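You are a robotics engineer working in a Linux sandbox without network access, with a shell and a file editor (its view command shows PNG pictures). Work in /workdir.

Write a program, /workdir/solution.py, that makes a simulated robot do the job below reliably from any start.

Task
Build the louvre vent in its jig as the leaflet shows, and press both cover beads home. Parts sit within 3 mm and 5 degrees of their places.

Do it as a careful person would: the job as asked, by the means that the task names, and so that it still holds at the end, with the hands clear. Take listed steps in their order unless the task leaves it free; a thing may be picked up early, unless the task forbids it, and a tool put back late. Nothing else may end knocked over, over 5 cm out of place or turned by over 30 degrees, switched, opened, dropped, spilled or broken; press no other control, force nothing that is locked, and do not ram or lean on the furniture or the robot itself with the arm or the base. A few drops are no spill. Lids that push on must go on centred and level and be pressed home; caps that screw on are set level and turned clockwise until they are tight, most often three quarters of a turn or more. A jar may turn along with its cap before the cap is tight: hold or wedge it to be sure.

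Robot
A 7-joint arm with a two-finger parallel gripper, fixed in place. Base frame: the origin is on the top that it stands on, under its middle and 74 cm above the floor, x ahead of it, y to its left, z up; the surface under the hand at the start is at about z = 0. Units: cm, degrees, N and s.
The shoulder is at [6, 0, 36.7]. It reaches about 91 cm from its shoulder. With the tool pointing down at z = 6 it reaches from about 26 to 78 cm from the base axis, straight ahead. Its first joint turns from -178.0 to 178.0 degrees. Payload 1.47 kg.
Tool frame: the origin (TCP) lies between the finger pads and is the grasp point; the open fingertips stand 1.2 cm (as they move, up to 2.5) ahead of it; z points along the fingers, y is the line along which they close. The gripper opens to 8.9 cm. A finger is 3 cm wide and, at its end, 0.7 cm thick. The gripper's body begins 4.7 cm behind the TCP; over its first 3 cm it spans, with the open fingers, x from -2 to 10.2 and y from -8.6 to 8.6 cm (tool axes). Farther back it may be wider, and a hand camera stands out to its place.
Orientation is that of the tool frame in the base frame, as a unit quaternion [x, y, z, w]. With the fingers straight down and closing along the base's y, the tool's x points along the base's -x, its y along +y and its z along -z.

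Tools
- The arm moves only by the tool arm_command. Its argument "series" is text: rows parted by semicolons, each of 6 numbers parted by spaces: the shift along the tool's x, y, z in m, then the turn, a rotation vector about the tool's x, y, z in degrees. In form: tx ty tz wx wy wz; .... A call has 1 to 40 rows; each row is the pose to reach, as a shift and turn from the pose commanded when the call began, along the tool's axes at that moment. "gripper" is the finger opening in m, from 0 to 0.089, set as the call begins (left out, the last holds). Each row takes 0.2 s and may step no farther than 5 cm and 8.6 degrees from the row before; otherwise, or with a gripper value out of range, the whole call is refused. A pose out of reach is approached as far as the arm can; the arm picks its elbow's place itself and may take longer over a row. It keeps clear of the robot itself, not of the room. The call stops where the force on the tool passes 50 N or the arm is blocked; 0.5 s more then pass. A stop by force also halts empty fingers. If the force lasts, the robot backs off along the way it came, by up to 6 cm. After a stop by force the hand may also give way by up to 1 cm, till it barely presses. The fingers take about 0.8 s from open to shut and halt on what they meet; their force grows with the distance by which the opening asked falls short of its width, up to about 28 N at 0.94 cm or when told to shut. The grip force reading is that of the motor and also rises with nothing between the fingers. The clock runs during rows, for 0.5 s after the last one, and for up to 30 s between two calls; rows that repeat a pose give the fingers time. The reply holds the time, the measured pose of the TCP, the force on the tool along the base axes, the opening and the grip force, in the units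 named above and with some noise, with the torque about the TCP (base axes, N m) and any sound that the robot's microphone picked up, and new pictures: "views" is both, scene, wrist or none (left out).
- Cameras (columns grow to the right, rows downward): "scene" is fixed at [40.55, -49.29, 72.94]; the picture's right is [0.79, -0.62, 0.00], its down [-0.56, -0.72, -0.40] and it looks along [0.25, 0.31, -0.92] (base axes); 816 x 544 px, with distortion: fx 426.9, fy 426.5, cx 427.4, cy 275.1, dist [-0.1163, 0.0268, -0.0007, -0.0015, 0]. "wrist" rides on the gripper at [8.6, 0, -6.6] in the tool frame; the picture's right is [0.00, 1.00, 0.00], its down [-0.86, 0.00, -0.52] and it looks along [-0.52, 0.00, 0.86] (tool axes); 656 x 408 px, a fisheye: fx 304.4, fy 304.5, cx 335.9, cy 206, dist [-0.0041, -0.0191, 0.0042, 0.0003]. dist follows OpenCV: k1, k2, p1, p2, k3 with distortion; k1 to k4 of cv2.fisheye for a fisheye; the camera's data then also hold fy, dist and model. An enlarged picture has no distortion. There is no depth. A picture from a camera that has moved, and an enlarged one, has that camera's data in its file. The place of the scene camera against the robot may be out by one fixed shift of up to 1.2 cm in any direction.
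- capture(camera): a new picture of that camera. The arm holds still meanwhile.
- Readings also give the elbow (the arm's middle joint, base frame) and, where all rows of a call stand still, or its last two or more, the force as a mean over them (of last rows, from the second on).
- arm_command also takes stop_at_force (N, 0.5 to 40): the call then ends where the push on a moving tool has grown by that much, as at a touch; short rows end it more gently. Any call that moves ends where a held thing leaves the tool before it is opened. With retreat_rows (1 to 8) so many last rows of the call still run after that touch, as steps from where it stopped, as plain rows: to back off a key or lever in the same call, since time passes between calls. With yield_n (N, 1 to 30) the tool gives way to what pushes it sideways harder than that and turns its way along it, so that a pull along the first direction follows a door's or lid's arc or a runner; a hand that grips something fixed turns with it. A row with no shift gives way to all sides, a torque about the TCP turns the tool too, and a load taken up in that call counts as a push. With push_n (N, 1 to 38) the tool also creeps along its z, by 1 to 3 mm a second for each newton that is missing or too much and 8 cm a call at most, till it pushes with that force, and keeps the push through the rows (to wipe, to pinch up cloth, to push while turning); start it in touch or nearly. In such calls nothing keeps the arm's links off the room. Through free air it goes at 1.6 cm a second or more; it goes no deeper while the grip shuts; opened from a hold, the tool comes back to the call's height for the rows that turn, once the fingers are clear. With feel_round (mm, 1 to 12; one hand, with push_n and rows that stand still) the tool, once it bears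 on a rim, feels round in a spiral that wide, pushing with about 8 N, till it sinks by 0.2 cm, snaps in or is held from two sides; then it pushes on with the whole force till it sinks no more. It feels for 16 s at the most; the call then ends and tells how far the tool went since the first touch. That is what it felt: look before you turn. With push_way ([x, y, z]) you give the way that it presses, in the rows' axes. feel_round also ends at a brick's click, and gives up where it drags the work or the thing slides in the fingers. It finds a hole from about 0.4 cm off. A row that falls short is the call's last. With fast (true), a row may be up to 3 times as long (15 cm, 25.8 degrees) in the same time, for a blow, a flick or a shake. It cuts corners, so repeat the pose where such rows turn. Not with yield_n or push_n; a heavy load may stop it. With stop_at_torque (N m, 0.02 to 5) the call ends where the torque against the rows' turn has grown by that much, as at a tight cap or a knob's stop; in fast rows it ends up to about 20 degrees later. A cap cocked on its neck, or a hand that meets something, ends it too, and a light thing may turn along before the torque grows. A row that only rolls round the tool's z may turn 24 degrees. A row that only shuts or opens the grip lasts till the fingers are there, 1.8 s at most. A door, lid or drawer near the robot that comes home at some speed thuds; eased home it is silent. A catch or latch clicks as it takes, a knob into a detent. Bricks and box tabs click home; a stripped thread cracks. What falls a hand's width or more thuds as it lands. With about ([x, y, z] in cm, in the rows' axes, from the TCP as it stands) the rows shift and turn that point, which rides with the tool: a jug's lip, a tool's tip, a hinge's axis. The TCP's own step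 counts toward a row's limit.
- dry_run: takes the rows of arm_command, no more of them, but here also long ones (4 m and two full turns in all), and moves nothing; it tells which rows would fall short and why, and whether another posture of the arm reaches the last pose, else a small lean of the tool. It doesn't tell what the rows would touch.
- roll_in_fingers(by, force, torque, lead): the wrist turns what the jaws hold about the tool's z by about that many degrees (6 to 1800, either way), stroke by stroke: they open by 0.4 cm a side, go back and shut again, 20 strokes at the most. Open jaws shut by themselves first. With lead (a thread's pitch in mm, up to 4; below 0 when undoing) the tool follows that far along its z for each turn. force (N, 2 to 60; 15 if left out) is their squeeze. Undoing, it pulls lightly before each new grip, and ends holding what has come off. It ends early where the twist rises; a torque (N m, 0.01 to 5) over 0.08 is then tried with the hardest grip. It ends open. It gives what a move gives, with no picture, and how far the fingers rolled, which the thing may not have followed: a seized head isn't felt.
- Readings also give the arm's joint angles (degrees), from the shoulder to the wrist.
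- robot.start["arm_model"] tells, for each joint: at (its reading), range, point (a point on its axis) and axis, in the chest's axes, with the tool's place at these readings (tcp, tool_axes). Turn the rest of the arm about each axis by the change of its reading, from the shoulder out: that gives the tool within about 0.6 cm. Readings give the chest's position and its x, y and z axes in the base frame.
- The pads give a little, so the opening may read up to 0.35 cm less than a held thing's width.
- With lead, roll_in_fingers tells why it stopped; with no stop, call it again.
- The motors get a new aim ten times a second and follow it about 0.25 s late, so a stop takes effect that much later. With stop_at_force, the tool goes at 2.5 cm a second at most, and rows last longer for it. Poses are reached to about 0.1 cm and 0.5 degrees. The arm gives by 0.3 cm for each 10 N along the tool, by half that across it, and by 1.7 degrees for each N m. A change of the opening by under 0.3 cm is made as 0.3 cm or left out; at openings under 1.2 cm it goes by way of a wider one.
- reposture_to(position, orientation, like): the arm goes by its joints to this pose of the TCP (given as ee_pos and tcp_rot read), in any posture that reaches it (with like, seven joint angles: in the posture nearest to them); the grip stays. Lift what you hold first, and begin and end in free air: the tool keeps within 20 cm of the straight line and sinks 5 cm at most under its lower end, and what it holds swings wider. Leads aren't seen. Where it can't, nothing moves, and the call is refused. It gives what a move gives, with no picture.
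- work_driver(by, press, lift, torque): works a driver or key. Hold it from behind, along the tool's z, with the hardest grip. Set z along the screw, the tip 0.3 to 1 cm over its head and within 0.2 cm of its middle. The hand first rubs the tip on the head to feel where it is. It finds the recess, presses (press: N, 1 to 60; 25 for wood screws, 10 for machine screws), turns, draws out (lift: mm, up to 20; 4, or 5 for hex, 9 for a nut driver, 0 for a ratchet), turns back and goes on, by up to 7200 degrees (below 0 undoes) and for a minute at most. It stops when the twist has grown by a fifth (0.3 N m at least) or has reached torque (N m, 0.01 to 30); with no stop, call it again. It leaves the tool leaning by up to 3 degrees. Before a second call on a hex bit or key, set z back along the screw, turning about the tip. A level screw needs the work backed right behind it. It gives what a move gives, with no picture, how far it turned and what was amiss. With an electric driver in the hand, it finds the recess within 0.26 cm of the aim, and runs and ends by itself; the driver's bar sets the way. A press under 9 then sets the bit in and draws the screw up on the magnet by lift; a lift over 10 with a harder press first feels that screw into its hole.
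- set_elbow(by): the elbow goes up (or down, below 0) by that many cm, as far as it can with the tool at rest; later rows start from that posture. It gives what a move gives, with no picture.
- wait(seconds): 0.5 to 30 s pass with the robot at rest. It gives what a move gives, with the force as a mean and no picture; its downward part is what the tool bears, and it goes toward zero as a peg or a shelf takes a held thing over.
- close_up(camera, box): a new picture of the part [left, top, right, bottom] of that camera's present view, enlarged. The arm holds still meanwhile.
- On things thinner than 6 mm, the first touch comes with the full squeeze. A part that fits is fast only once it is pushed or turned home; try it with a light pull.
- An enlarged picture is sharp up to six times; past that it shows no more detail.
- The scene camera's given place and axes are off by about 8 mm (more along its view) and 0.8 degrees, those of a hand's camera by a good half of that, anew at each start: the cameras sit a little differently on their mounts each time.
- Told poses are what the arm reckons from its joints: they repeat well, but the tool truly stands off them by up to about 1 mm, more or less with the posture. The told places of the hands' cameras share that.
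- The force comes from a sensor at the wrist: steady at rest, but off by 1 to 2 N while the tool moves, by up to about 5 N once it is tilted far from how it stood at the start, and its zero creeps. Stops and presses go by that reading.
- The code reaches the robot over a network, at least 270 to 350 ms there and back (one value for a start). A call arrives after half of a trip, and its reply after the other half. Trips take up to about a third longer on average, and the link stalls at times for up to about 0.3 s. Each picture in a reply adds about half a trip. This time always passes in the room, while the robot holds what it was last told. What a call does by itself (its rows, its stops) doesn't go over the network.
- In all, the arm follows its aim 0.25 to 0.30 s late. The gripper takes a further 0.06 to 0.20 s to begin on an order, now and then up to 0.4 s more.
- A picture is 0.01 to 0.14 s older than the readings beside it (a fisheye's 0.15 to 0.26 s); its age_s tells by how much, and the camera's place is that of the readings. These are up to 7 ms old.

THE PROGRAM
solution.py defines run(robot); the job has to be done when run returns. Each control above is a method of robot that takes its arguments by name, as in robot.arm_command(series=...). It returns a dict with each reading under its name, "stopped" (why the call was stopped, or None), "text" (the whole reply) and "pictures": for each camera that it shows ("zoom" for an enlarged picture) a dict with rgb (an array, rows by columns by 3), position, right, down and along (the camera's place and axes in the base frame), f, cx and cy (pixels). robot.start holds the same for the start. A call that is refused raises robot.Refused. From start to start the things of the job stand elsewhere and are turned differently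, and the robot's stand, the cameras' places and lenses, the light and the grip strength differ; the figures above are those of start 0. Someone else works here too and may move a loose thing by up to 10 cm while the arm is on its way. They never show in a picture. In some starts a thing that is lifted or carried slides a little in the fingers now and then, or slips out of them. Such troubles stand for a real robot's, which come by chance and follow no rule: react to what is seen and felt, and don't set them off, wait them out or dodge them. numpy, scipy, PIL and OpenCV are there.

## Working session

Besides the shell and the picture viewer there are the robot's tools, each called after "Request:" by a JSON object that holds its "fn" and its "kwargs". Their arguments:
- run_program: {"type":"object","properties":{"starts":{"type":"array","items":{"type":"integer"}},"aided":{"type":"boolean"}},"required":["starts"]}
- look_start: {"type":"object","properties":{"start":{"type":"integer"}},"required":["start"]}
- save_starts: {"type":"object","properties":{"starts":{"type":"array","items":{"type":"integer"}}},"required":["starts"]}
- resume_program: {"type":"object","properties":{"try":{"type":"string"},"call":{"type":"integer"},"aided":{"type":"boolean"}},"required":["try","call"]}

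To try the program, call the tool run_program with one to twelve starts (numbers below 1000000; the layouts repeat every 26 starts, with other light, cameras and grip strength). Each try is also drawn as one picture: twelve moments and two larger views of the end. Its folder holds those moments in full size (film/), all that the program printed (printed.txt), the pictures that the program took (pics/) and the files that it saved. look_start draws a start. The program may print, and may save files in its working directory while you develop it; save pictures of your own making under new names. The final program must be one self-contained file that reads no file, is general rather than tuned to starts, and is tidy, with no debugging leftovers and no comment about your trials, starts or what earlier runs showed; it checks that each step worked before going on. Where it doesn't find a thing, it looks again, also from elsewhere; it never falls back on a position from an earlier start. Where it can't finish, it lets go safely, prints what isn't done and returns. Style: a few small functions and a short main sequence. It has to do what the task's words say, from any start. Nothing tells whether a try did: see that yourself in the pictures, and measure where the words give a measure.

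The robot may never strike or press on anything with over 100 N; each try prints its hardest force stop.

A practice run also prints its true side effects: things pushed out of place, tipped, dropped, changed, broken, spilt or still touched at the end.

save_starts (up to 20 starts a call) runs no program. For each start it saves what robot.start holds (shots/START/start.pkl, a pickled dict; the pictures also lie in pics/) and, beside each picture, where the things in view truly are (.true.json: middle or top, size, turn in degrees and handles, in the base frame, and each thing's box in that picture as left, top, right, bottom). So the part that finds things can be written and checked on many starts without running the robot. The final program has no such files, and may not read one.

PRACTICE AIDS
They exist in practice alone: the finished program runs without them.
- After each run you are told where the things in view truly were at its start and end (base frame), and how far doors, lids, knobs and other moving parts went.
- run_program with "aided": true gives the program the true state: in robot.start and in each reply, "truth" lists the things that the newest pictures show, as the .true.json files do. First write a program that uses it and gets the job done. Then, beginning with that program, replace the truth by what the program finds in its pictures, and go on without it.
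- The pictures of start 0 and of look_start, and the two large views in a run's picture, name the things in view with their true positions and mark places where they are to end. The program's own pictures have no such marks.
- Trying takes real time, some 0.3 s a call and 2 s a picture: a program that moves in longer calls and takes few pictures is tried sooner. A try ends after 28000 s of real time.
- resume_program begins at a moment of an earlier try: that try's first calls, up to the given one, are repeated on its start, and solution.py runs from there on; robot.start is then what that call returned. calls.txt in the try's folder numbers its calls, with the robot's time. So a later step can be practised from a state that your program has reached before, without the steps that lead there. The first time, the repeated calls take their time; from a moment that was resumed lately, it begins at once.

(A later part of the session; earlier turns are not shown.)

```bash
cd /workdir && cat src/40_scene.py src/50_plan.py
```

```text
# ---------------------------------------------------------------- the scene

ROUGHLY = np.array([1.0, 0.7, 0.25, 2.0, 1.0, 3.0])
NEARLY = np.array([0.25, 0.25, 0.1, 0.3, 0.3, 0.8])
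CLOSELY = np.array([0.08, 0.08, 0.06, 0.15, 0.15, 0.2])
EITHER_WAY = [np.eye(4), turn(z=180)]
PLAIN = {shape.name: shape for shape in (PLAIN_SIDE, END, SLAT, BEAD)}
ROLLS = {"side": (0, 90), "end": (0, 90), "slat": (0, 90), "bead": (0, 46, -46, 90)}
HEIGHTS = {"side": 4.0, "end": 4.0, "slat": 4.0, "bead": 1.7}


class Part:
    def __init__(self, shape, pose):
        self.shape, self.pose, self.name, self.built_in = shape, pose, shape.name, False

    def boxes(self):
        return moved(self.pose, self.shape.boxes)

    def corners(self, pose=None):
        corners = np.array(list(product((-0.5, 0.5), (-0.5, 0.5), (-1, 0)))) * self.shape.size
        return apply(self.pose if pose is None else pose, corners)

    def footprint(self):
        frame = shift(*self.corners().mean(0)) @ turn(z=heading(self.pose))
        return frame, np.ptp(apply(inv(frame), self.corners()), axis=0)


def joined(parts, frame):
    """The parts as one rigid shape in a frame."""
    shape = Shape("group", None, JIG.size, [], moved(inv(frame), [b for part in parts for b in part.boxes()]))
    poses = [inv(frame) @ part.pose for part in parts]
    shape.samples = np.vstack([part.shape.samples @ pose[:3, :3].T + np.outer([1, 0, 0, 0], pose[:3, 3])
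                               for part, pose in zip(parts, poses)])
    return shape


def rolled(shape, angle):
    """The turn of a part about the line along its middle."""
    return shift(z=-shape.size[2] / 2) @ turn(x=angle) @ shift(z=shape.size[2] / 2)


def dropped(shape, pose, boxes):
    """The pose at the height where the part comes to lie on the boxes."""
    points, pose = skin(shape.boxes, 0.7), shift(z=9 - pose[2, 3]) @ pose
    for step in (0.4, 0.05):
        while clearance(apply(shift(z=-step) @ pose, points), boxes) > 0:
            pose = shift(z=-step) @ pose
    return pose


def pegs_seen(views, pose):
    """How much the places of a bead's pegs look like light wood, where they are in sight."""
    total = 0.0
    for view in views:
        tips, top = apply(pose, PEG_TIPS), apply(pose, [(x, 0, -0.5) for x in (-7, -2, 2, 7)])
        shown = ~hidden(view.pose()[:3, 3], tips, view.blockers + moved(pose, BEAD.boxes, 0.15))
        peg, body = (sample(view.image, view.project(points))[:, 0] for points in (tips, top))
        wooden = (peg[:, 0] - peg[:, 2] > 0.2) & (peg[:, 1] - np.median(body[:, 1]) > 0.25)
        total += (wooden - 0.5) @ shown
    return total


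def recognise(views, name, rough, boxes):
    """The shape and pose of a part that lies about at `rough`, and the share of its edges found."""
    plain = PLAIN[name]
    middle = shift(*apply(rough, [0, 0, -plain.size[2] / 2])) @ turn(z=heading(rough)) @ shift(z=plain.size[2] / 2)
    guesses = [rough] + [dropped(plain, middle @ rolled(plain, roll), under)
                         for roll in ROLLS[name] for under in (boxes, [BENCH])]
    if name == "bead":
        guesses.append(shift(z=1.8 - middle[2, 3]) @ middle)
    pose, share = rough, 0
    for k, guess in enumerate(guesses):
        if share < 0.93 and all(norm(guess - other) > 0.25 for other in guesses[:k]):
            pose, share = max((pose, share), fit(views, plain, guess, ROUGHLY, boxes), key=lambda found: found[1])
    ways = sorted((pose, pose @ rolled(plain, 180)), key=lambda way: -way[2, 2])
    if name == "side":
        fits = [(shape, *fit(views, shape, way @ spin, CLOSELY, boxes))
                for shape in SIDES.values() for way in ways for spin in EITHER_WAY]
        return max(fits, key=lambda found: found[2])
    return plain, max(ways, key=lambda way: pegs_seen(views, way)) if name == "bead" else ways[0], share


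class Scene:
    """What the hand's camera has found out about the bench."""

    def __init__(self, robot, arm):
        self.robot, self.arm = robot, arm
        self.lens = robot.start["pictures"]["wrist"]
        self.mount, self.error = inv(arm.tcp) @ camera_pose(self.lens), np.eye(4)
        self.fixtures, self.card, self.parts = STAND + [BENCH], [], []
        self.jig = self.bench = None

    def boxes(self, *but):
        return self.fixtures + self.card + [b for part in self.parts if part not in but for b in part.boxes()]

    def look(self, points=None):
        """An enlarged picture that takes in the points."""
        frame, size = [111, 0, 561, 408], np.array(self.lens["rgb"].shape[1::-1])
        if points is not None:
            seen = apply(inv(self.arm.tcp @ self.mount @ self.error), points)
            angles = unit(seen[:, :2] + 1e-9) * np.arctan2(norm(seen[:, :2], axis=1), seen[:, 2])[:, None]
            pixels = np.clip(self.lens["f"] * angles + (self.lens["cx"], self.lens["cy"]), (125, 14), size - (110, 20))
            frame = [int(v) for v in (*pixels.min(0) - 14, *pixels.max(0) + 14)]
        picture = self.robot.close_up(camera="wrist", box=frame)["pictures"]["zoom"]
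        picture["position"] = (self.arm.tcp @ self.mount)[:3, 3]
        blockers = moved(self.arm.tcp, hand_boxes(self.arm.opening)) + moved(np.eye(4), [STAND[0], POLE], 0.3)
        return View(picture, self.error, blockers + self.card)

    def view(self, points, distance=17, but=(), unlike=()):
        """Looks at the points from a handy place, which is not that of the views in `unlike`."""
        goals, penalties = [], []
        for yaw, pitch, more in product(range(0, 360, 30), (-25, 0, 20, 40), (0, 8)):
            goals.append(shift(*points.mean(0)) @ turn(z=yaw) @ DOWN @ turn(y=pitch) @ shift(z=-distance - more))
            camera = goals[-1] @ self.mount
            ray = unit(camera[:3, 3] - points.mean(0))
            penalties.append(3 * hidden(camera[:3, 3], points + 0.3 * UP, self.boxes(*but)).mean()
                             + 4 * (1 - ray[2]) + more / 16
                             + sum(max(0, 4 - norm(difference(view.told, camera)[3:]) / 25) for view in unlike))
        for k, posture in self.arm.ranked(goals, penalties):
            if self.arm.room(posture[None], self.boxes()) > 2.5:
                self.arm.travel(goals[k], posture, self.boxes())
                return self.look(points)
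        raise Trouble("there is no place to look from")

    def sweep(self, first=-100):
        """Pictures of the whole bench, from a ring around the robot."""
        views = []
        for bearing in range(first, 115, 26):
            goal = shift(*SHOULDER) @ turn(z=bearing) @ shift(42, 0, 41) @ DOWN @ turn(y=20)
            self.arm.travel(goal, next(self.arm.ranked([goal], [0]))[1], self.boxes())
            views.append(self.look())
        return views

    def find_jig(self, views):
        """Finds the jig, and with it all that is fixed to the bench, and the leaflet."""
        self.bench = bench_tint(views)
        score, jig = Chart(views, self.bench, (30, 8), 60).best("grey", 30, 20.8, 1.2)
        if score < 0.9:
            raise Trouble("the jig is not to be seen")
        jig[2, 3] = 0
        if jig[:2, 1] @ (jig[:2, 3] - SHOULDER) < 0:
            jig = jig @ turn(z=180)
        self.note_jig(fit(views, JIG, jig, [1, 1, 0.2, 0.3, 0.3, 2])[0])
        leaflet, share = fit(views, LEAFLET, self.jig @ shift(-4, 22.7), [5, 1.5, 0.2, 0.3, 0.3, 2.5])
        self.card = moved(leaflet, LEAFLET.boxes, 0.3)
        if share < 0.25:
            self.card = moved(self.jig @ shift(-4, 22), [(m, h + [8, 0, 0]) for m, h in LEAFLET.boxes])
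        for view in views:
            view.blockers += self.card

    def note_jig(self, jig):
        self.jig = shift(*jig[:2, 3]) @ turn(z=heading(jig))
        self.fixtures = STAND + [BENCH] + moved(self.jig, JIG.boxes + RESTS + [RACK, WALL])

    def calibrate(self, far):
        """Finds the camera's true place on the hand from pictures of the jig from all round."""
        corners, near = rectangle(15, 10.4, 1), []
        for _ in range(5):
            near.append(self.view(apply(self.jig, corners * 1.05), 15, unlike=near))
        seen = [apply(inv(view.pose()) @ fit([view], JIG, self.jig, [0.6, 0.6, 0.6, 0.5, 0.5, 1])[0], corners)
                for view in near]

        def misfit(x):
            true = apply(self.jig @ shift(*x[6:8]) @ turn(z=x[8]), corners)
            return np.r_[np.ravel([apply(view.told @ offset(x[:6]), points) - true
                                   for view, points in zip(near, seen)]), 0.2 * x[:6]]

        x = least_squares(misfit, np.zeros(9), loss="soft_l1", f_scale=0.1).x
        self.error[:], jig = offset(x[:6]), self.jig @ shift(*x[6:8]) @ turn(z=x[8])
        for _ in range(2):
            jig, share = fit(near + far, JIG, jig, [0.15, 0.15, 0.01, 0.02, 0.02, 0.4], [], [0.5] * 6)
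        if share < 0.4:
            raise Trouble("the jig's edges are not clear in the pictures")
        self.note_jig(jig)

    def taken(self, *but):
        """The patches of the bench on which no further part is to be looked for."""
        return [(self.jig @ shift(30.55, 5), (22, 15))] + [p.footprint() for p in self.parts if p not in but]

    def find_parts(self, views):
        self.parts = [Part(SLAT, self.jig @ slot) for slot in SLOTS]
        chart = Chart(views, self.bench, (30, 8), 85)
        for shape in (PLAIN_SIDE, PLAIN_SIDE, END, END, BEAD, BEAD):
            _, rough = chart.best(shape.tint, *shape.size[:2], HEIGHTS[shape.name], self.taken())
            self.parts.append(Part(*recognise(views, shape.name, rough, [])[:2]))

    def locate(self, part):
        """Looks closely at a loose part, also if it has been moved, and notes how it lies."""
        views = []
        for attempt in range(4):
            middle = part.corners().mean(0)
            points = middle + (part.corners() - middle) * 1.1
            if attempt:
                points = np.vstack([points, middle + rectangle(14, 14, 0)])
            views.append(self.view(points, 17 + 3 * attempt, [part], views))
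            chart = Chart(views, self.bench, middle, 26)
            rough = chart.best(part.shape.tint, *part.shape.size[:2], HEIGHTS[part.name], self.taken(part))[1]
            for guess in (part.pose, rough):
                shape, pose, share = recognise(views, part.name, guess, self.boxes(part))
                if share > 0.7:
                    part.shape, part.pose = shape, pose
                    return
        raise Trouble(f"a {part.name} is not to be found")


# ---------------------------------------------------------------- planning

# For each kind of part: how deep the fingers reach down it, the best place of the grip
# along it (toward the camera), and the places that may be used.
GRIPS = {"side": (1.9, 0, (-6, -3, 0, 3, 6)), "end": (1.9, 1, (-3.5, -1, 1, 3.5)),
         "slat": (1.1, 1, (-4.5, -3, -1, 1, 3, 4.5)), "bead": (0.9, PEG, (-7.5, -PEG, 0, PEG, 7.5))}
CARRY_HEIGHT = 11.5


def grasps(shape):
    """Ways to hold a part, as the tool's pose in the part's frame, with a penalty for each."""
    depth, best, places = GRIPS[shape.name]
    for flip, along, pitch in product((0, 180), places, range(-45, 46, 15)):
        tip = shift(along, 0, (1.5 if shape is BEAD else 0.5) * abs(np.sin(np.radians(pitch))) - depth)
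        grasp = turn(z=flip) @ tip @ DOWN @ turn(y=pitch) @ shift(z=-fingertip(shape.size[1]))
        yield grasp, abs(along - best) / 4 + (pitch / 25) ** 2


def raised(pose, part):
    """The part's pose lifted to the carrying height."""
    return shift(z=max(0, CARRY_HEIGHT - part.corners(pose)[:, 2].min())) @ pose


def exits(part, boxes):
    """Ways for a part from where it lies to the carrying height: straight up, or out sideways first."""
    low = shift(z=2.1) @ part.pose
    ways = [[low, raised(low, part)]]
    for distance, angle in product((3, 6, 9, 13), range(0, 360, 45)):
        out = shift(*apply(turn(z=heading(low) + angle), [distance, 0, 0])) @ low
        ways.append([low, out, raised(out, part)])
    points = skin(part.shape.boxes, 1.0)
    for way in ways:
        if clearance(np.array([apply(p, points) for p in path(way, 1.0)]), boxes) > 0.3:
            yield [part.pose] + way


class Plan:
    """How to take a part, and the way on which it gets to its place.

    `entry` lists the part's poses on the way in, the last being its place. The part's own
    frame may be exchanged for any of `spins`, in which it looks the same.
    """

    def __init__(self, arm, scene, part, entry, spins):
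        self.arm, self.part, self.boxes = arm, part, scene.boxes(part)
        self.entry = [raised(entry[0], part)] + entry
        options = [(spin, grasp, penalty) for spin in spins for grasp, penalty in grasps(part.shape)]
        picks, pick_costs = arm.kinematics.postures([part.pose @ spin @ grasp for spin, grasp, _ in options])
        places, place_costs = arm.kinematics.postures([entry[-1] @ grasp for _, grasp, _ in options])
        costs = pick_costs[:, 0] + place_costs[:, 0] + [penalty for _, _, penalty in options]
        ways = list(islice(exits(part, self.boxes), 4))
        for k in np.argsort(costs)[:np.isfinite(costs).sum()]:
            (self.spin, self.grasp, _), self.cost = options[k], costs[k]
            self.place_posture = self.passable(self.entry[::-1], self.grasp, places[k], 0.35, 0)
            if self.place_posture is not None and self.can_pick(picks[k], ways):
                return
        raise Trouble(f"no way to hold the {part.name} suits both where it lies and its place")

    def can_pick(self, postures, ways):
        grasp, approach = self.spin @ self.grasp, [self.part.pose, shift(z=8) @ self.part.pose]
        for self.gap in (0.7, 0.35):
            self.pick_posture = self.passable(approach, grasp, postures, self.gap, 0.25)
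            if self.pick_posture is not None:
                for self.exit in ways:
                    if self.passable(self.exit, grasp, [self.pick_posture], 0, 0.25) is not None:
                        return True
        return False

    def passable(self, way, grasp, postures, gap, margin):
        """The arm's posture at the end of a way of the part, or None if the hand cannot go that way."""
        opening, poses = self.part.shape.size[1] + 2 * gap, [pose @ grasp for pose in path(way)]
        points = np.vstack([skin(finger_boxes(opening), 0.8), skin(BODY, 1.6)])
        if any(clearance(apply(pose, points), self.boxes) < margin for pose in poses):
            return None
        for posture in postures:
            followed = self.arm.kinematics.follow(posture, poses)
            if followed is not None and self.arm.limb_room(followed, self.boxes) > 0.5:
                return followed[-1]


# ---------------------------------------------------------------- where the parts belong

class Place:
    """A part's place in the vent. It is reached from `sight`, then along its own -z by `travel`."""

    def __init__(self, pose, travel, aside, mates):
        self.pose, self.travel, self.aside, self.mates = pose, travel, aside, mates

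    def entry(self, short=0.0):
        hover = self.pose @ shift(z=self.travel)
        return [shift(*self.aside) @ hover, hover, self.pose @ shift(z=short)]


def spanning(sides, x, z):
    """The frame midway between the two sides at (x, z), with its y from the near to the far one."""
    near, far = (apply(side.pose, [x, 0, z]) for side in sides)
    return shift(*(near + far) / 2) @ turn(z=np.degrees(np.arctan2(near[0] - far[0], far[1] - near[1])))


def side_place(jig, side):
    hand = 1 if side.shape is SIDES[1] else -1
    return Place(jig.pose @ shift(0, -7.1 * hand, FLOOR + 4), 1.5, 4.5 * hand * jig.pose[:3, 1], [jig])


def end_place(sides, x):
    return Place(spanning(sides, x, 0) @ turn(z=90), 4.3, 0.4 * UP, sides)


def slat_place(sides, x):
    return Place(spanning(sides, x, -1.83) @ turn(y=LEAN) @ shift(z=2) @ turn(z=90), 5.1, 0.4 * UP, sides)


def bead_place(side):
    hand = 1 if side.shape is SIDES[1] else -1
    return Place(side.pose @ shift(z=1), 1.05, 4.5 * hand * side.pose[:3, 1], [side])
```

```bash
cd /workdir && cat src/60_work.py; cat dev/t_dbg.py dev/t_a.py dev/res.sh dev/env.py dev/mock.py
```

```text
# ---------------------------------------------------------------- handling the parts

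IN_HAND = np.array([0.15, 0.03, 0.08, 0.1, 0.6, 0.1])
EITHER_WAY = [np.eye(4), turn(z=180)]


class Fitter:
    """Takes parts and puts them in their places."""

    def __init__(self, arm, scene):
        self.arm, self.scene, self.part, self.held = arm, scene, None, None

    def pick(self, part, plan):
        arm, scene, width = self.arm, self.scene, part.shape.size[1]
        arm.grip(width + 2 * plan.gap)
        arm.travel(shift(z=8) @ part.pose @ plan.spin @ plan.grasp, plan.pick_posture, scene.boxes())
        pose, share = fit([scene.look(part.corners())], part.shape, part.pose, NEARLY, scene.boxes(part))
        if share < 0.55:
            raise Trouble(f"the {part.name} is no longer where it was")
        part.pose = pose
        goal = part.pose @ plan.spin @ plan.grasp
        arm.trim = inv(arm.tcp) @ arm.aim
        if arm.touch(goal, spacing=0.5) > 0.3:
            arm.move(shift(z=8) @ goal)
            raise Trouble(f"the fingers met something beside the {part.name}")
        print("   pick miss", difference(arm.tcp, goal))
        arm.grip(0)
        if not -0.45 < arm.opening - width < 0.15:
            arm.grip(width + 2 * plan.gap)
            arm.move(shift(z=8) @ goal)
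            raise Trouble(f"the fingers did not close on the {part.name}")
        self.part, self.held = part, inv(plan.grasp)
        arm.load = moved(self.held, part.shape.boxes)
        arm.move(*[pose @ inv(plan.exit[0]) @ goal for pose in plan.exit[1:]])
        self.check_grip()

    def check_grip(self):
        if self.arm.opening < self.part.shape.size[1] - 0.45:
            raise Trouble(f"the {self.part.name} has slipped out of the fingers")

    def sight(self, place):
        """Looks at the held part and at its place from one spot; gives the place as seen."""
        arm, scene, part = self.arm, self.scene, self.part
        arm.rest()
        self.check_grip()
        views = [scene.look()]
        if part.name == "end":
            views.append(scene.look(apply(arm.tcp @ self.held, rectangle(6.7, 2, 0)) + 0))
        pose, share = refit(views, part.shape, arm.tcp @ self.held, IN_HAND)
        self.held, arm.trim = inv(arm.tcp) @ pose, inv(arm.tcp) @ arm.aim
        print("   trim", difference(np.eye(4), arm.trim))
        others = [b for other in scene.parts if other not in place.mates + [part] for b in other.boxes()]
        seat, found = fit(views, joined(place.mates, place.pose), place.pose, [0.12, 0.12, 0.12, 0.2, 0.2, 0.2],
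                          others + moved(pose, part.shape.boxes))
        if min(share, found) < 0.5:
            raise Trouble(f"the {part.name} and its place are not clear in the picture")
        return seat

    def insert(self, plan, place, short):
        arm, part = self.arm, self.part
        arm.travel(plan.entry[0] @ plan.grasp, plan.place_posture, self.scene.boxes(part))
        self.check_grip()
        for attempt in range(3):
            arm.move(plan.entry[1] @ inv(self.held))
            seat = self.sight(place)
            hover, mouth, goal = (seat @ shift(z=z) @ inv(self.held) for z in (place.travel, max(0, place.travel - 1.1), short))
            arm.move(hover)
            print("   hover miss", difference(arm.tcp, hover))
            left = arm.touch(mouth, spacing=0.15)
            print("   mouth left", round(left, 2), difference(arm.tcp, mouth), arm.force, bool(arm.stopped))
            if left > 0.3 and attempt:
                arm.push(-seat[:3, 2], 10, feel_round=2)
                print("   felt", arm.text[-300:])
                left = norm(difference(arm.tcp, mouth)[:3]) * (difference(arm.tcp, mouth)[2] > 0)
            if left < 0.3:
                left = arm.touch(goal, 15)
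                print("   left", round(left, 2), difference(arm.tcp, goal), arm.force, bool(arm.stopped))
                if left < 0.3:
                    break
            if part.name == "bead" and left < 0.7:
                break
            arm.move(hover)
        else:
            raise Trouble("does not go in")
        part.pose, part.built_in = place.pose, True
        arm.grip(part.shape.size[1] + 0.7)
        arm.load, self.part = [], None
        arm.move(arm.tcp @ shift(z=-8))
        arm.rest()
        view = self.scene.look(part.corners())
        seat, found = fit([view], joined(place.mates, place.pose), place.pose, [0.12, 0.12, 0.12, 0.2, 0.2, 0.2], [b for other in self.scene.parts if other not in place.mates for b in other.boxes()])
        pose, share = refit([view], part.shape, seat, [0.1, 0.05, 0.15, 0.2, 0.5, 0.2], [b for other in self.scene.parts if other is not part for b in other.boxes()])
        print("   CHECK", part.name, difference(seat, pose), round(share, 2))

    def press(self, bead):
        arm = self.arm
        arm.grip(0)
        for x in (PEG, -PEG):
            options = list(product((0, 180), range(-45, 46, 15)))
            goals = [bead.pose @ shift(x) @ turn(z=flip) @ shift(z=1.5 * abs(np.sin(np.radians(pitch)))) @ DOWN @ turn(y=pitch) @ shift(z=-fingertip(0))
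                     for flip, pitch in options]
            for k, posture in arm.ranked([shift(z=3) @ goal for goal in goals], [(pitch / 25) ** 2 for _, pitch in options]):
                if arm.room(posture[None], self.scene.boxes()) > 1:
                    break
            arm.travel(shift(z=3) @ goals[k], posture, self.scene.boxes())
            arm.touch(shift(z=-0.3) @ goals[k], 5)
            print("   press at", round(difference(arm.tcp, goals[k])[2], 2), arm.force)
            arm.push(-UP, 38)
            print("   pressed", round(difference(arm.tcp, goals[k])[2], 2), arm.force, arm.text[-200:])
            arm.move(shift(z=3) @ goals[k])

    def build_in(self, part, place, short=0.0):
        plan = Plan(self.arm, self.scene, part, place.entry(short), EITHER_WAY[:1 + (part.name != "side")])
        self.pick(part, plan)
        self.insert(plan, place, short)


# ---- dev only
import pickle, time, traceback
np.set_printoptions(precision=2, suppress=True, linewidth=170)
FITS=[]
_fit=fit
def fit(views,shape,guess,spread,boxes=(),camera_spread=()):
    pose,share=_fit(views,shape,guess,spread,boxes,camera_spread)
    if DBG['on']:
        print(f"  fit {shape.name} v{[v.n for v in views]} {share:.2f} d={difference(guess,pose)}")
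        FITS.append(dict(views=[v.n for v in views],shape=shape.name,samples=shape.samples if shape.name=='group' else None,sboxes=shape.boxes,
                         hand=1 if shape is SIDES[1] else -1 if shape is SIDES[-1] else 0,guess=guess,spread=spread,boxes=list(boxes),pose=pose,share=share))
    return pose,share
DBG={'on':False}
VIEWS=[]
_look=Scene.look
def look(self,*a,**k):
    v=_look(self,*a,**k);v.n=len(VIEWS);v.tcp=self.arm.tcp;v.opening=self.arm.opening;VIEWS.append(v);return v
Scene.look=look
def dump(**more):
    out=[]
    for v in VIEWS:
        d=dict(v.__dict__);d['image']=cv2.imencode('.png',np.clip((d['image']-2.4)/3.3*65535,0,65535).astype(np.uint16)&0xffc0)[1];out.append(d)
    pickle.dump(dict(views=out,fits=FITS,**more),open('log.pkl','wb'))
import base64,zlib,sys
RESUME=None
class Counting:
    def __init__(s,robot): s.r,s.n,s.start,s.Refused=robot,0,robot.start,robot.Refused
    def __getattr__(s,name):
        def call(**k):
            r=getattr(s.r,name)(**k);s.n+=1;return r
        return call
_note=Arm.note
def note(self,reply):
    _note(self,reply);self.text=reply.get('text','');self.time=reply.get('time_s')
    if 'sound' in reply and reply['sound']: print('   SOUND',reply['sound'])
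Arm.note=note
SH={'s1':SIDES[1],'s-1':SIDES[-1],'sp':PLAIN_SIDE,'e':END,'b':BEAD,'l':SLAT}
CHECK=[]
def checkpoint(arm,sc,label):
    arm.rest()
    lens={k:(v if k!='rgb' else v.shape) for k,v in sc.lens.items()}
    st=dict(n=arm.robot.n,label=label,kin=dict(arm.kinematics.__dict__),aim=arm.aim,trim=arm.trim,lens=lens,
            scene={k:v for k,v in sc.__dict__.items() if k not in('robot','arm','lens','parts','views')},
            parts=[{**p.__dict__,'shape':[k for k,v in SH.items() if v is p.shape][0]} for p in sc.parts])
    CHECK.append((st['n'],label,pickle.dumps(st)));print(f'== {label} call {st["n"]} t={arm.time}')
def setup(robot):
    robot=Counting(robot)
    if RESUME is None:
        arm=Arm(robot);return arm,Scene(robot,arm)
    st=pickle.loads(zlib.decompress(base64.b64decode(RESUME)));robot.n=st['n']
    arm=Arm.__new__(Arm);arm.robot=robot;arm.kinematics=Kinematics.__new__(Kinematics);arm.kinematics.__dict__.update(st['kin'])
    arm.note(robot.start);arm.aim,arm.trim,arm.load=st['aim'],st['trim'],[]
    sc=Scene.__new__(Scene);sc.__dict__.update(st['scene']);sc.robot,sc.arm=robot,arm;sc.lens={**st['lens'],'rgb':np.zeros(st['lens']['rgb'],np.uint8)}
    sc.parts=[]
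    for d in st['parts']:
        p=Part.__new__(Part);p.__dict__.update(d);p.shape=SH[d['shape']];sc.parts.append(p)
    return arm,sc
def run(robot):
    arm,sc=setup(robot);F=Fitter(arm,sc)
    try:
        if RESUME is None:
            V=sc.sweep();sc.find_jig(V);sc.find_parts(V);sc.calibrate(V);sc.find_parts(V)
            print('jig',sc.jig[:3,3],heading(sc.jig),'err',difference(np.eye(4),sc.error))
        DBG['on']=True
        P=lambda name:[p for p in sc.parts if p.name==name]
        J=Part(JIG,sc.jig)
        for s in P('side'):
            if not s.built_in: checkpoint(arm,sc,'side');sc.locate(s);F.build_in(s,side_place(J,s))
        sides=sorted(P('side'),key=lambda s:s.shape is SIDES[-1])
        def survey():
            checkpoint(arm,sc,'survey')
            vs=[]
            for x in (8,-8):
                vs.append(sc.view(apply(sc.jig@shift(x),rectangle(7,9,4.7)),12,sides))
            for s in sides:
                s.pose,_=fit(vs,s.shape,s.pose,[.1,.1,.05,.2,.1,.3],sc.boxes(s)[len(sc.fixtures):]+J.boxes())
                print('side in jig',difference(sc.jig,s.pose))
            fit(vs,JIG,sc.jig,[.1,.1,.05,.2,.1,.3],sc.boxes()[len(sc.fixtures):])
        if not P('end')[0].built_in: survey()
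        for e,x in zip(P('end'),(SOCKET,-SOCKET)):
            if not e.built_in: checkpoint(arm,sc,'end');sc.locate(e);F.build_in(e,end_place(sides,x))
        if not P('slat')[0].built_in: survey()
        for s,x in zip(P('slat'),SEATS):
            if not s.built_in: checkpoint(arm,sc,'slat');F.build_in(s,slat_place(sides,x),2.9*(x==SEATS[0]))
        for b,s in zip(P('bead'),sides):
            if not b.built_in:
                checkpoint(arm,sc,'bead')
                b.pose,_=fit([sc.view(b.corners(),17,[b])],BEAD,shift(*b.pose[:2,3],2.1)@turn(z=heading(b.pose)),ROUGHLY)
                F.build_in(b,bead_place(s));checkpoint(arm,sc,'press');F.press(b)
        survey()
    except Exception:
        traceback.print_exc(file=sys.stdout)
    dump(jig=sc.jig,check=CHECK)
#!/bin/bash
# res.sh RUNPREFIX CALL tail...
cd /workdir; python3 - "$1" "$2" > /tmp/resume.py <<'P'
import sys,glob,pickle,base64,zlib
L=pickle.load(open(glob.glob(f'/workdir/runs/{sys.argv[1]}*/log.pkl')[0],'rb'))
c=[c for c in L['check'] if c[0]==int(sys.argv[2])][0]
print('RESUME=%r'%base64.b64encode(zlib.compress(c[2])))
P
shift 2; ./build.sh dev/t_dbg.py /tmp/resume.py "$@"
import sys,pickle,glob,json,time
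for _f in sorted(glob.glob('/workdir/src/*.py')): exec(compile(open(_f).read(),_f,'exec'))
sys.path.insert(0,'/workdir/dev')
from mt import mont
np.set_printoptions(precision=2,suppress=True,linewidth=170)
def bgr(view): return np.clip(np.exp(view.image)-12,0,255).astype(np.uint8)[:,:,::-1].copy()
def draw(view,items,boxes=(),scale=1):
    im=cv2.resize(bgr(view),None,fx=scale,fy=scale,interpolation=cv2.INTER_CUBIC)
    for shape,pose in items:
        other=[b for s,p in items if p is not pose for b in moved(p,s.boxes)]
        pts,n,_=view.edges(shape,pose,list(boxes)+other)
        if not len(pts): continue
        px=view.project(apply(pose,pts));gap,cl=view.nearest_edges(px,n,1.5)
        for p,g,c in zip(px,gap,cl):
            q=(p+.5)*scale-.5
            cv2.circle(im,(int(q[0]*16),int(q[1]*16)),10,(0,255,0) if c>.15 and abs(g)<1.5 else (0,0,255),-1,cv2.LINE_AA,4)
    return im
def truth(start):
    T=[]
    for f in glob.glob(f'/workdir/shots/{start%26}/pics/*.true.json'):
        for t in json.load(open(f))['things']:
            if not any(u['centre']==t['centre'] for u in T): T.append(t)
    return T
def unplain(o,err):
    if isinstance(o,dict) and o.get('isview'):
        v=View.__new__(View);v.__dict__.update(o);v.image=v.image.astype(np.float32)
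        if err is not None: v.error=err
        return v
    if isinstance(o,dict): return {k:unplain(v,err) for k,v in o.items()}
    if isinstance(o,(list,tuple)): return [unplain(v,err) for v in o]
    return o
def load(run,share=True):
    return unplain(pickle.load(open(f'/workdir/runs/{run}/log.pkl','rb')),np.eye(4) if share else None)
def log(run):
    f=glob.glob(f'/workdir/runs/{run}*/log.pkl')[0];L=pickle.load(open(f,'rb'));V=[]
    for d in L['views']:
        v=View.__new__(View);v.__dict__.update(d)
        v.image=cv2.imdecode(d['image'],cv2.IMREAD_UNCHANGED).astype(np.float32)/65535*3.3+2.4;V.append(v)
    L['views']=V
    for f in L['fits']:
        if f['shape']=='group':
            s=Shape('group',None,JIG.size,[],f['sboxes']);s.samples=f['samples']
        else: s={'side':SIDES.get(f['hand'],PLAIN_SIDE),'end':END,'bead':BEAD,'slat':SLAT,'jig':JIG,'leaflet':LEAFLET}[f['shape']]
        f['S']=s;f['V']=[V[k] for k in f['views']]
    return L
def over(L,n,scale=1,last=None):
    v=L['views'][n];fs=[f for f in L['fits'] if n in f['views']]
    if last: fs=fs[-last:]
    im=cv2.resize(bgr(v),None,fx=scale,fy=scale,interpolation=cv2.INTER_CUBIC)
    for f in fs:
        pts,nn,_=v.edges(f['S'],f['pose'],f['boxes'])
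        if not len(pts): continue
        px=v.project(apply(f['pose'],pts));gap,cl=v.nearest_edges(px,nn,1.5)
        for p,g,c in zip(px,gap,cl):
            q=(p+.5)*scale-.5
            cv2.circle(im,(int(q[0]*16),int(q[1]*16)),12,(0,255,0) if c>.15 and abs(g)<1.5 else (0,0,255),-1,cv2.LINE_AA,4)
    cv2.putText(im,str(n),(5,20),0,.7,(0,255,255),2)
    return im
from env import *
class Mock:
    class Refused(Exception): pass
    def __init__(s,n):
        s.start=pickle.load(open(f'/workdir/shots/{n}/start.pkl','rb'));s.k=Kinematics(s.start)
        s.q=np.array(s.start['joint angles']);s.T=s.k.forward(s.q[None])[0][0];s.w=8.9;s.n=0
    def reply(s):
        s.n+=1
        return {'ee_pos':s.T[:3,3].tolist(),'tcp_rot':Rotation.from_matrix(s.T[:3,:3]).as_quat().tolist(),'joint angles':s.q.tolist(),'gripper_width':s.w,'ft_force':[0,0,0],'stopped':None,'text':''}
    def wait(s,seconds): return s.reply()
    def reposture_to(s,position,orientation,like):
        s.T=shift(*position);s.T[:3,:3]=Rotation.from_quat(orientation).as_matrix();s.q=np.array(like);return s.reply()
    def arm_command(s,series,gripper=None,**k):
        if gripper is not None: s.w=gripper*100
        T0=s.T
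        for row in series.split(';'):
            s.T=T0@offset(np.array(row.split(),float)*[100,100,100,1,1,1])
            q,c=s.k.solve(s.T[None],s.q[None],15)
            if not np.isfinite(c[0]): print('   MOCK: row unreachable',s.T[:3,3])
            s.q=q[0]
        return s.reply()
    def close_up(s,camera,box):
        p=dict(s.start['pictures']['wrist']);T0=shift(*s.start['ee_pos']);T0[:3,:3]=Rotation.from_quat(s.start['tcp_rot']).as_matrix()
        C=s.T@inv(T0)@camera_pose(p);p.update(position=C[:3,3],right=C[:3,0],down=C[:3,1],along=C[:3,2],rgb=p['rgb'][:8,:8])
        return {'pictures':{'zoom':p}}
def scene(n):
    r=Mock(n);arm=Arm(r);sc=Scene(r,arm);T=truth(n)
    sl=[t for t in T if 'slat' in t['name']];R=turn(z=sl[0]['yaw'])
    c=min(sl,key=lambda t:np.dot(t['centre'],R[:3,0]))['centre'];sc.jig=J=shift(c[0],c[1],0)@R@shift(-21.8,-5,0)
    lf=[t for t in T if 'leaf' in t['name']]
    L=shift(*lf[0]['centre'][:2])@turn(z=lf[0]['yaw']) if lf else J@shift(-3,23)
    sc.card=moved(L,LEAFLET.boxes,.3);sc.note_jig(J)
    hand=-1
    for name in ('side','end','bead'):
        for t in T:
            if name in t['name']:
                P=shift(*t['centre'][:2],t['foot_top_z'][1])@turn(z=t['yaw']+(90 if name=='end' else 0))
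                sc.parts.append(Part({'side':SIDES[hand],'end':END,'bead':BEAD}[name],P))
                if name=='side': hand=-hand
    sc.parts+=[Part(SLAT,J@s) for s in SLOTS]
    return r,arm,sc
```

```bash
cd /workdir && cat dev/p1.py dev/b2.py dev/p3.py; ls runs | tail -30; cat runs/015_start24/printed.txt | grep -v "^  fit" | tail -60 | cut -c1-220
```

```text
from mock import *
SP=(np.eye(4),turn(z=180))
def desc(pl):
    G=pl.grasp;fl=G[0,0]>0
    return f"{pl.part.name[:2]}:{pl.cost:.1f}"+(f"(p{np.degrees(np.arcsin(G[2,0])):.0f} J5 {pl.pick_posture[4]:.0f}/{pl.place_posture[4]:.0f})" if pl.cost>2 else '')+('g' if pl.gap<.5 else '')+('x' if len(pl.exit)>3 else '')
for n in map(int,sys.argv[1:]):
    r,arm,sc=scene(n);t0=time.time();J=Part(JIG,sc.jig);out=f'{n}:'
    P=lambda name:[p for p in sc.parts if p.name==name]
    def do(part,place,alt=SP,short=0):
        global out
        try: pl=Plan(arm,sc,part,place.entry(short),alt);out+=' '+desc(pl)
        except Trouble: out+=f' {part.name}:FAIL'
        part.pose=place.pose
    for s in P('side'): do(s,side_place(J,s),SP[:1])
    sides=sorted(P('side'),key=lambda s:s.shape is SIDES[-1])
    for e,x in zip(P('end'),(SOCKET,-SOCKET)): do(e,end_place(sides,x))
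    for s,x in zip(P('slat'),SEATS): do(s,slat_place(sides,x),short=2.9*(x==SEATS[0]))
    for b,s in zip(P('bead'),sides): do(b,bead_place(s))
    print(out,f'{time.time()-t0:.0f}s',flush=True)
from env import *
for r in ('012_start13','013_start8','013_start16','013_start3','013_start14','013_start23'):
    D=load(r);n=int(r.split('start')[1]);T=truth(n)
    err={13:[-.12,-.31,-.33,-.14,-.43,-.40],3:[.14,-.29,-.13,-.31,.25,.29],8:[.18,.12,-.39,-.01,-.05,-.68],14:[-.06,-.33,.80,-.63,-.07,.25],16:[-.10,.17,.96,-.25,-.09,-.28],23:[.31,.01,-.73,-.60,.41,-.40]}[n]
    D['survey'][0].error[:]=offset(err)
    for name,pose,v in D['parts']:
        t=min([t for t in T if name in t['name']],key=lambda t:norm(t['centre'][:2]-pose[:2,3]))
        views=[v]+[w for nm,p,w in D['parts'] if w is not v and (abs(w.project(pose[None,:3,3])-328)<280).all()][:1]
        for label,vs in (('near',views),('far',D['survey'])):
            t0=time.time();sh,p,s=recognise(vs,name,pose,D['fixtures'])
            c=apply(p,[0,0,-sh.size[2]/2])
            print(n,name,label,len(vs),f"share {s:.2f} hand {1 if sh is SIDES[1] else -1} roll {np.degrees(np.arctan2(p[2,1],p[2,2])):.0f} tilt {t['tilt']} dyaw {(heading(p)-t['yaw']-90*(name=='end')+180)%360-180:.1f}",c-t['centre'],f'{time.time()-t0:.1f}s')
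from mock import *
for n in range(26):
    r,arm,sc=scene(n);J=sc.jig
    def d(p):
        v=p.pose[:2,3]-SHOULDER;a=np.degrees(np.arccos(abs(unit(v)@p.pose[:2,0])))
        return f"{p.name[:2]} r{norm(v):.0f}/{a:.0f}"
    T=truth(n)
    print(n,f"jig({J[0,3]:.0f},{J[1,3]:.0f},{heading(J):.0f})",' '.join(d(p) for p in sc.parts[:-6]+sc.parts[-1:]),[ (t['tilt'],t['foot_top_z'][0]) for t in T if 'bead' in t['name']],[t['tilt'] for t in T if t['tilt'] and 'bead' not in t['name']])
print(Kinematics(r.start).range)
008_start13
009_start0
009_start11
009_start14
009_start16
009_start2
009_start21
009_start23
009_start25
009_start3
009_start4
009_start8
009_start9
010_start13
010_start14
010_start16
010_start21
010_start23
010_start3
010_start8
011_start13
012_start13
013_start14
013_start16
013_start23
013_start3
013_start8
014_start24
015_start24
016_start24
   hover miss [ 0.01  0.01 -0.01 -0.04 -0.41  0.08]
   mouth left 0.03 [ 0.01  0.01  0.02 -0.04 -0.41  0.08] [-0.5 -0.5 -1.1] False
   left 0.09 [ 0.03 -0.05  0.08 -0.04 -0.26  0.01] [-1.1 -1.8  0. ] False
   CHECK slat [-0.   -0.01  0.12  0.    0.03  0.1 ] 0.98
== slat call 246 t=471.9
   pick miss [-0.02 -0.01 -0.01  0.1  -0.02 -0.12]
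   trim [ 0.02  0.    0.01 -0.01 -0.08 -0.14]
   hover miss [-0.01 -0.03  0.    0.04  0.29  0.2 ]
   mouth left 0.04 [ 0.04 -0.02 -0.    0.04  0.18  0.16] [-0.8 -0.6 -1. ] False
   left 0.07 [ 0.02 -0.    0.07  0.04  0.18  0.16] [ 1.1 -1.8  2. ] False
   CHECK slat [-0.   -0.01  0.11  0.    0.02  0.12] 0.98
== slat call 266 t=508.2
   pick miss [-0.01 -0.02  0.04 -0.24 -0.33  0.11]
   trim [-0.05 -0.03 -0.01 -0.13 -0.03 -0.1 ]
   hover miss [ 0.03  0.06  0.06 -0.08 -0.17 -0.09]
   mouth left 0.09 [ 0.05  0.05  0.06 -0.08 -0.21 -0.2 ] [ 0.  -0.6 -0.8] False
   left 0.14 [ 0.06  0.04  0.12 -0.08 -0.05  0.23] [-0.7 -1.7  1.4] False
   CHECK slat [ 0.   -0.01  0.15 -0.   -0.02  0.15] 0.98
== bead call 286 t=547.9
   pick miss [-0.01  0.05  0.02 -0.12 -0.22  0.13]
   trim [-0.05 -0.01 -0.    0.14 -0.05  0.24]
   hover miss [ 0.03  0.   -0.    0.15  0.09 -0.14]
   mouth left 0.08 [ 0.03 -0.02  0.07  0.07  0.18 -0.13] [-1.   0.   2.2] False
   left 0.08 [ 0.03 -0.01  0.07  0.08  0.19 -0.05] [-0.8  0.1  2.3] False
   CHECK bead [-0.02  0.    0.01  0.12  0.19 -0.05] 0.57
== press call 313 t=598.0
   press at 0.14 [-0.8 -0.5  0.5]
   pressed -0.01 [-8.2  8.  37.4] , -5.78, 65.0]
joints allow a turn about the tool's z of: [160.0, -260.0]
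chest position: [-0.02, 0.01, 36.72]
chest axes: [[1.0, 0.0, 0.0004], [0.0, 1.0, -0.0002], [-0.0004, 0.0002, 1.0]]
heard: snap
   press at 0.04 [-0.2 -0.8  0.1]
   pressed 0.01 [-6.1  5.2 37. ] lbow: [13.61, -5.41, 64.99]
joints allow a turn about the tool's z of: [160.0, -190.0]
chest position: [-0.02, 0.0, 36.72]
chest axes: [[1.0, 0.0, 0.0003], [0.0, 1.0, -0.0001], [-0.0003, 0.0001, 1.0]]
== bead call 325 t=620.2
   pick miss [ 0.02  0.01 -0.01 -0.05  0.13 -0.  ]
   trim [-0.05 -0.03 -0.05  0.01  0.02  0.12]
   hover miss [ 0.07  0.   -0.01  0.06 -0.03  0.02]
   mouth left 0.1 [ 0.    0.05  0.08  0.22 -0.03 -0.06] [-1.8 -0.3  1.4] False
   left 0.1 [ 0.    0.05  0.08  0.14 -0.11 -0.06] [-2.  -0.7  1.1] False
   CHECK bead [ 0.02  0.05 -0.35  0.    2.24 -0.18] 0.69
== press call 351 t=663.8
   press at 0.07 [0.  0.  1.3]
   pressed -0.04 [-12.4   6.9  37.8]  -5.81, 62.89]
joints allow a turn about the tool's z of: [160.0, -290.0]
chest position: [-0.03, 0.01, 36.72]
chest axes: [[1.0, 0.0, 0.0005], [0.0, 1.0, -0.0002], [-0.0005, 0.0002, 1.0]]
heard: snap
   press at -0.06 [-0.1 -0.3  0.6]
   pressed -0.04 [-10.5   3.4  35.8] 
elbow: [18.3, -2.69, 63.7]
joints allow a turn about the tool's z of: [150.0, -300.0]
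chest position: [-0.03, 0.0, 36.72]
chest axes: [[1.0, 0.0, 0.0005], [0.0, 1.0, -0.0001], [-0.0005, 0.0001, 1.0]]
== survey call 363 t=686.3
side in jig [ 0.   -7.13  4.81 -0.14 -0.02  0.03]
side in jig [-0.03  7.1   4.84 -0.02 -0.03 -0.09]
```

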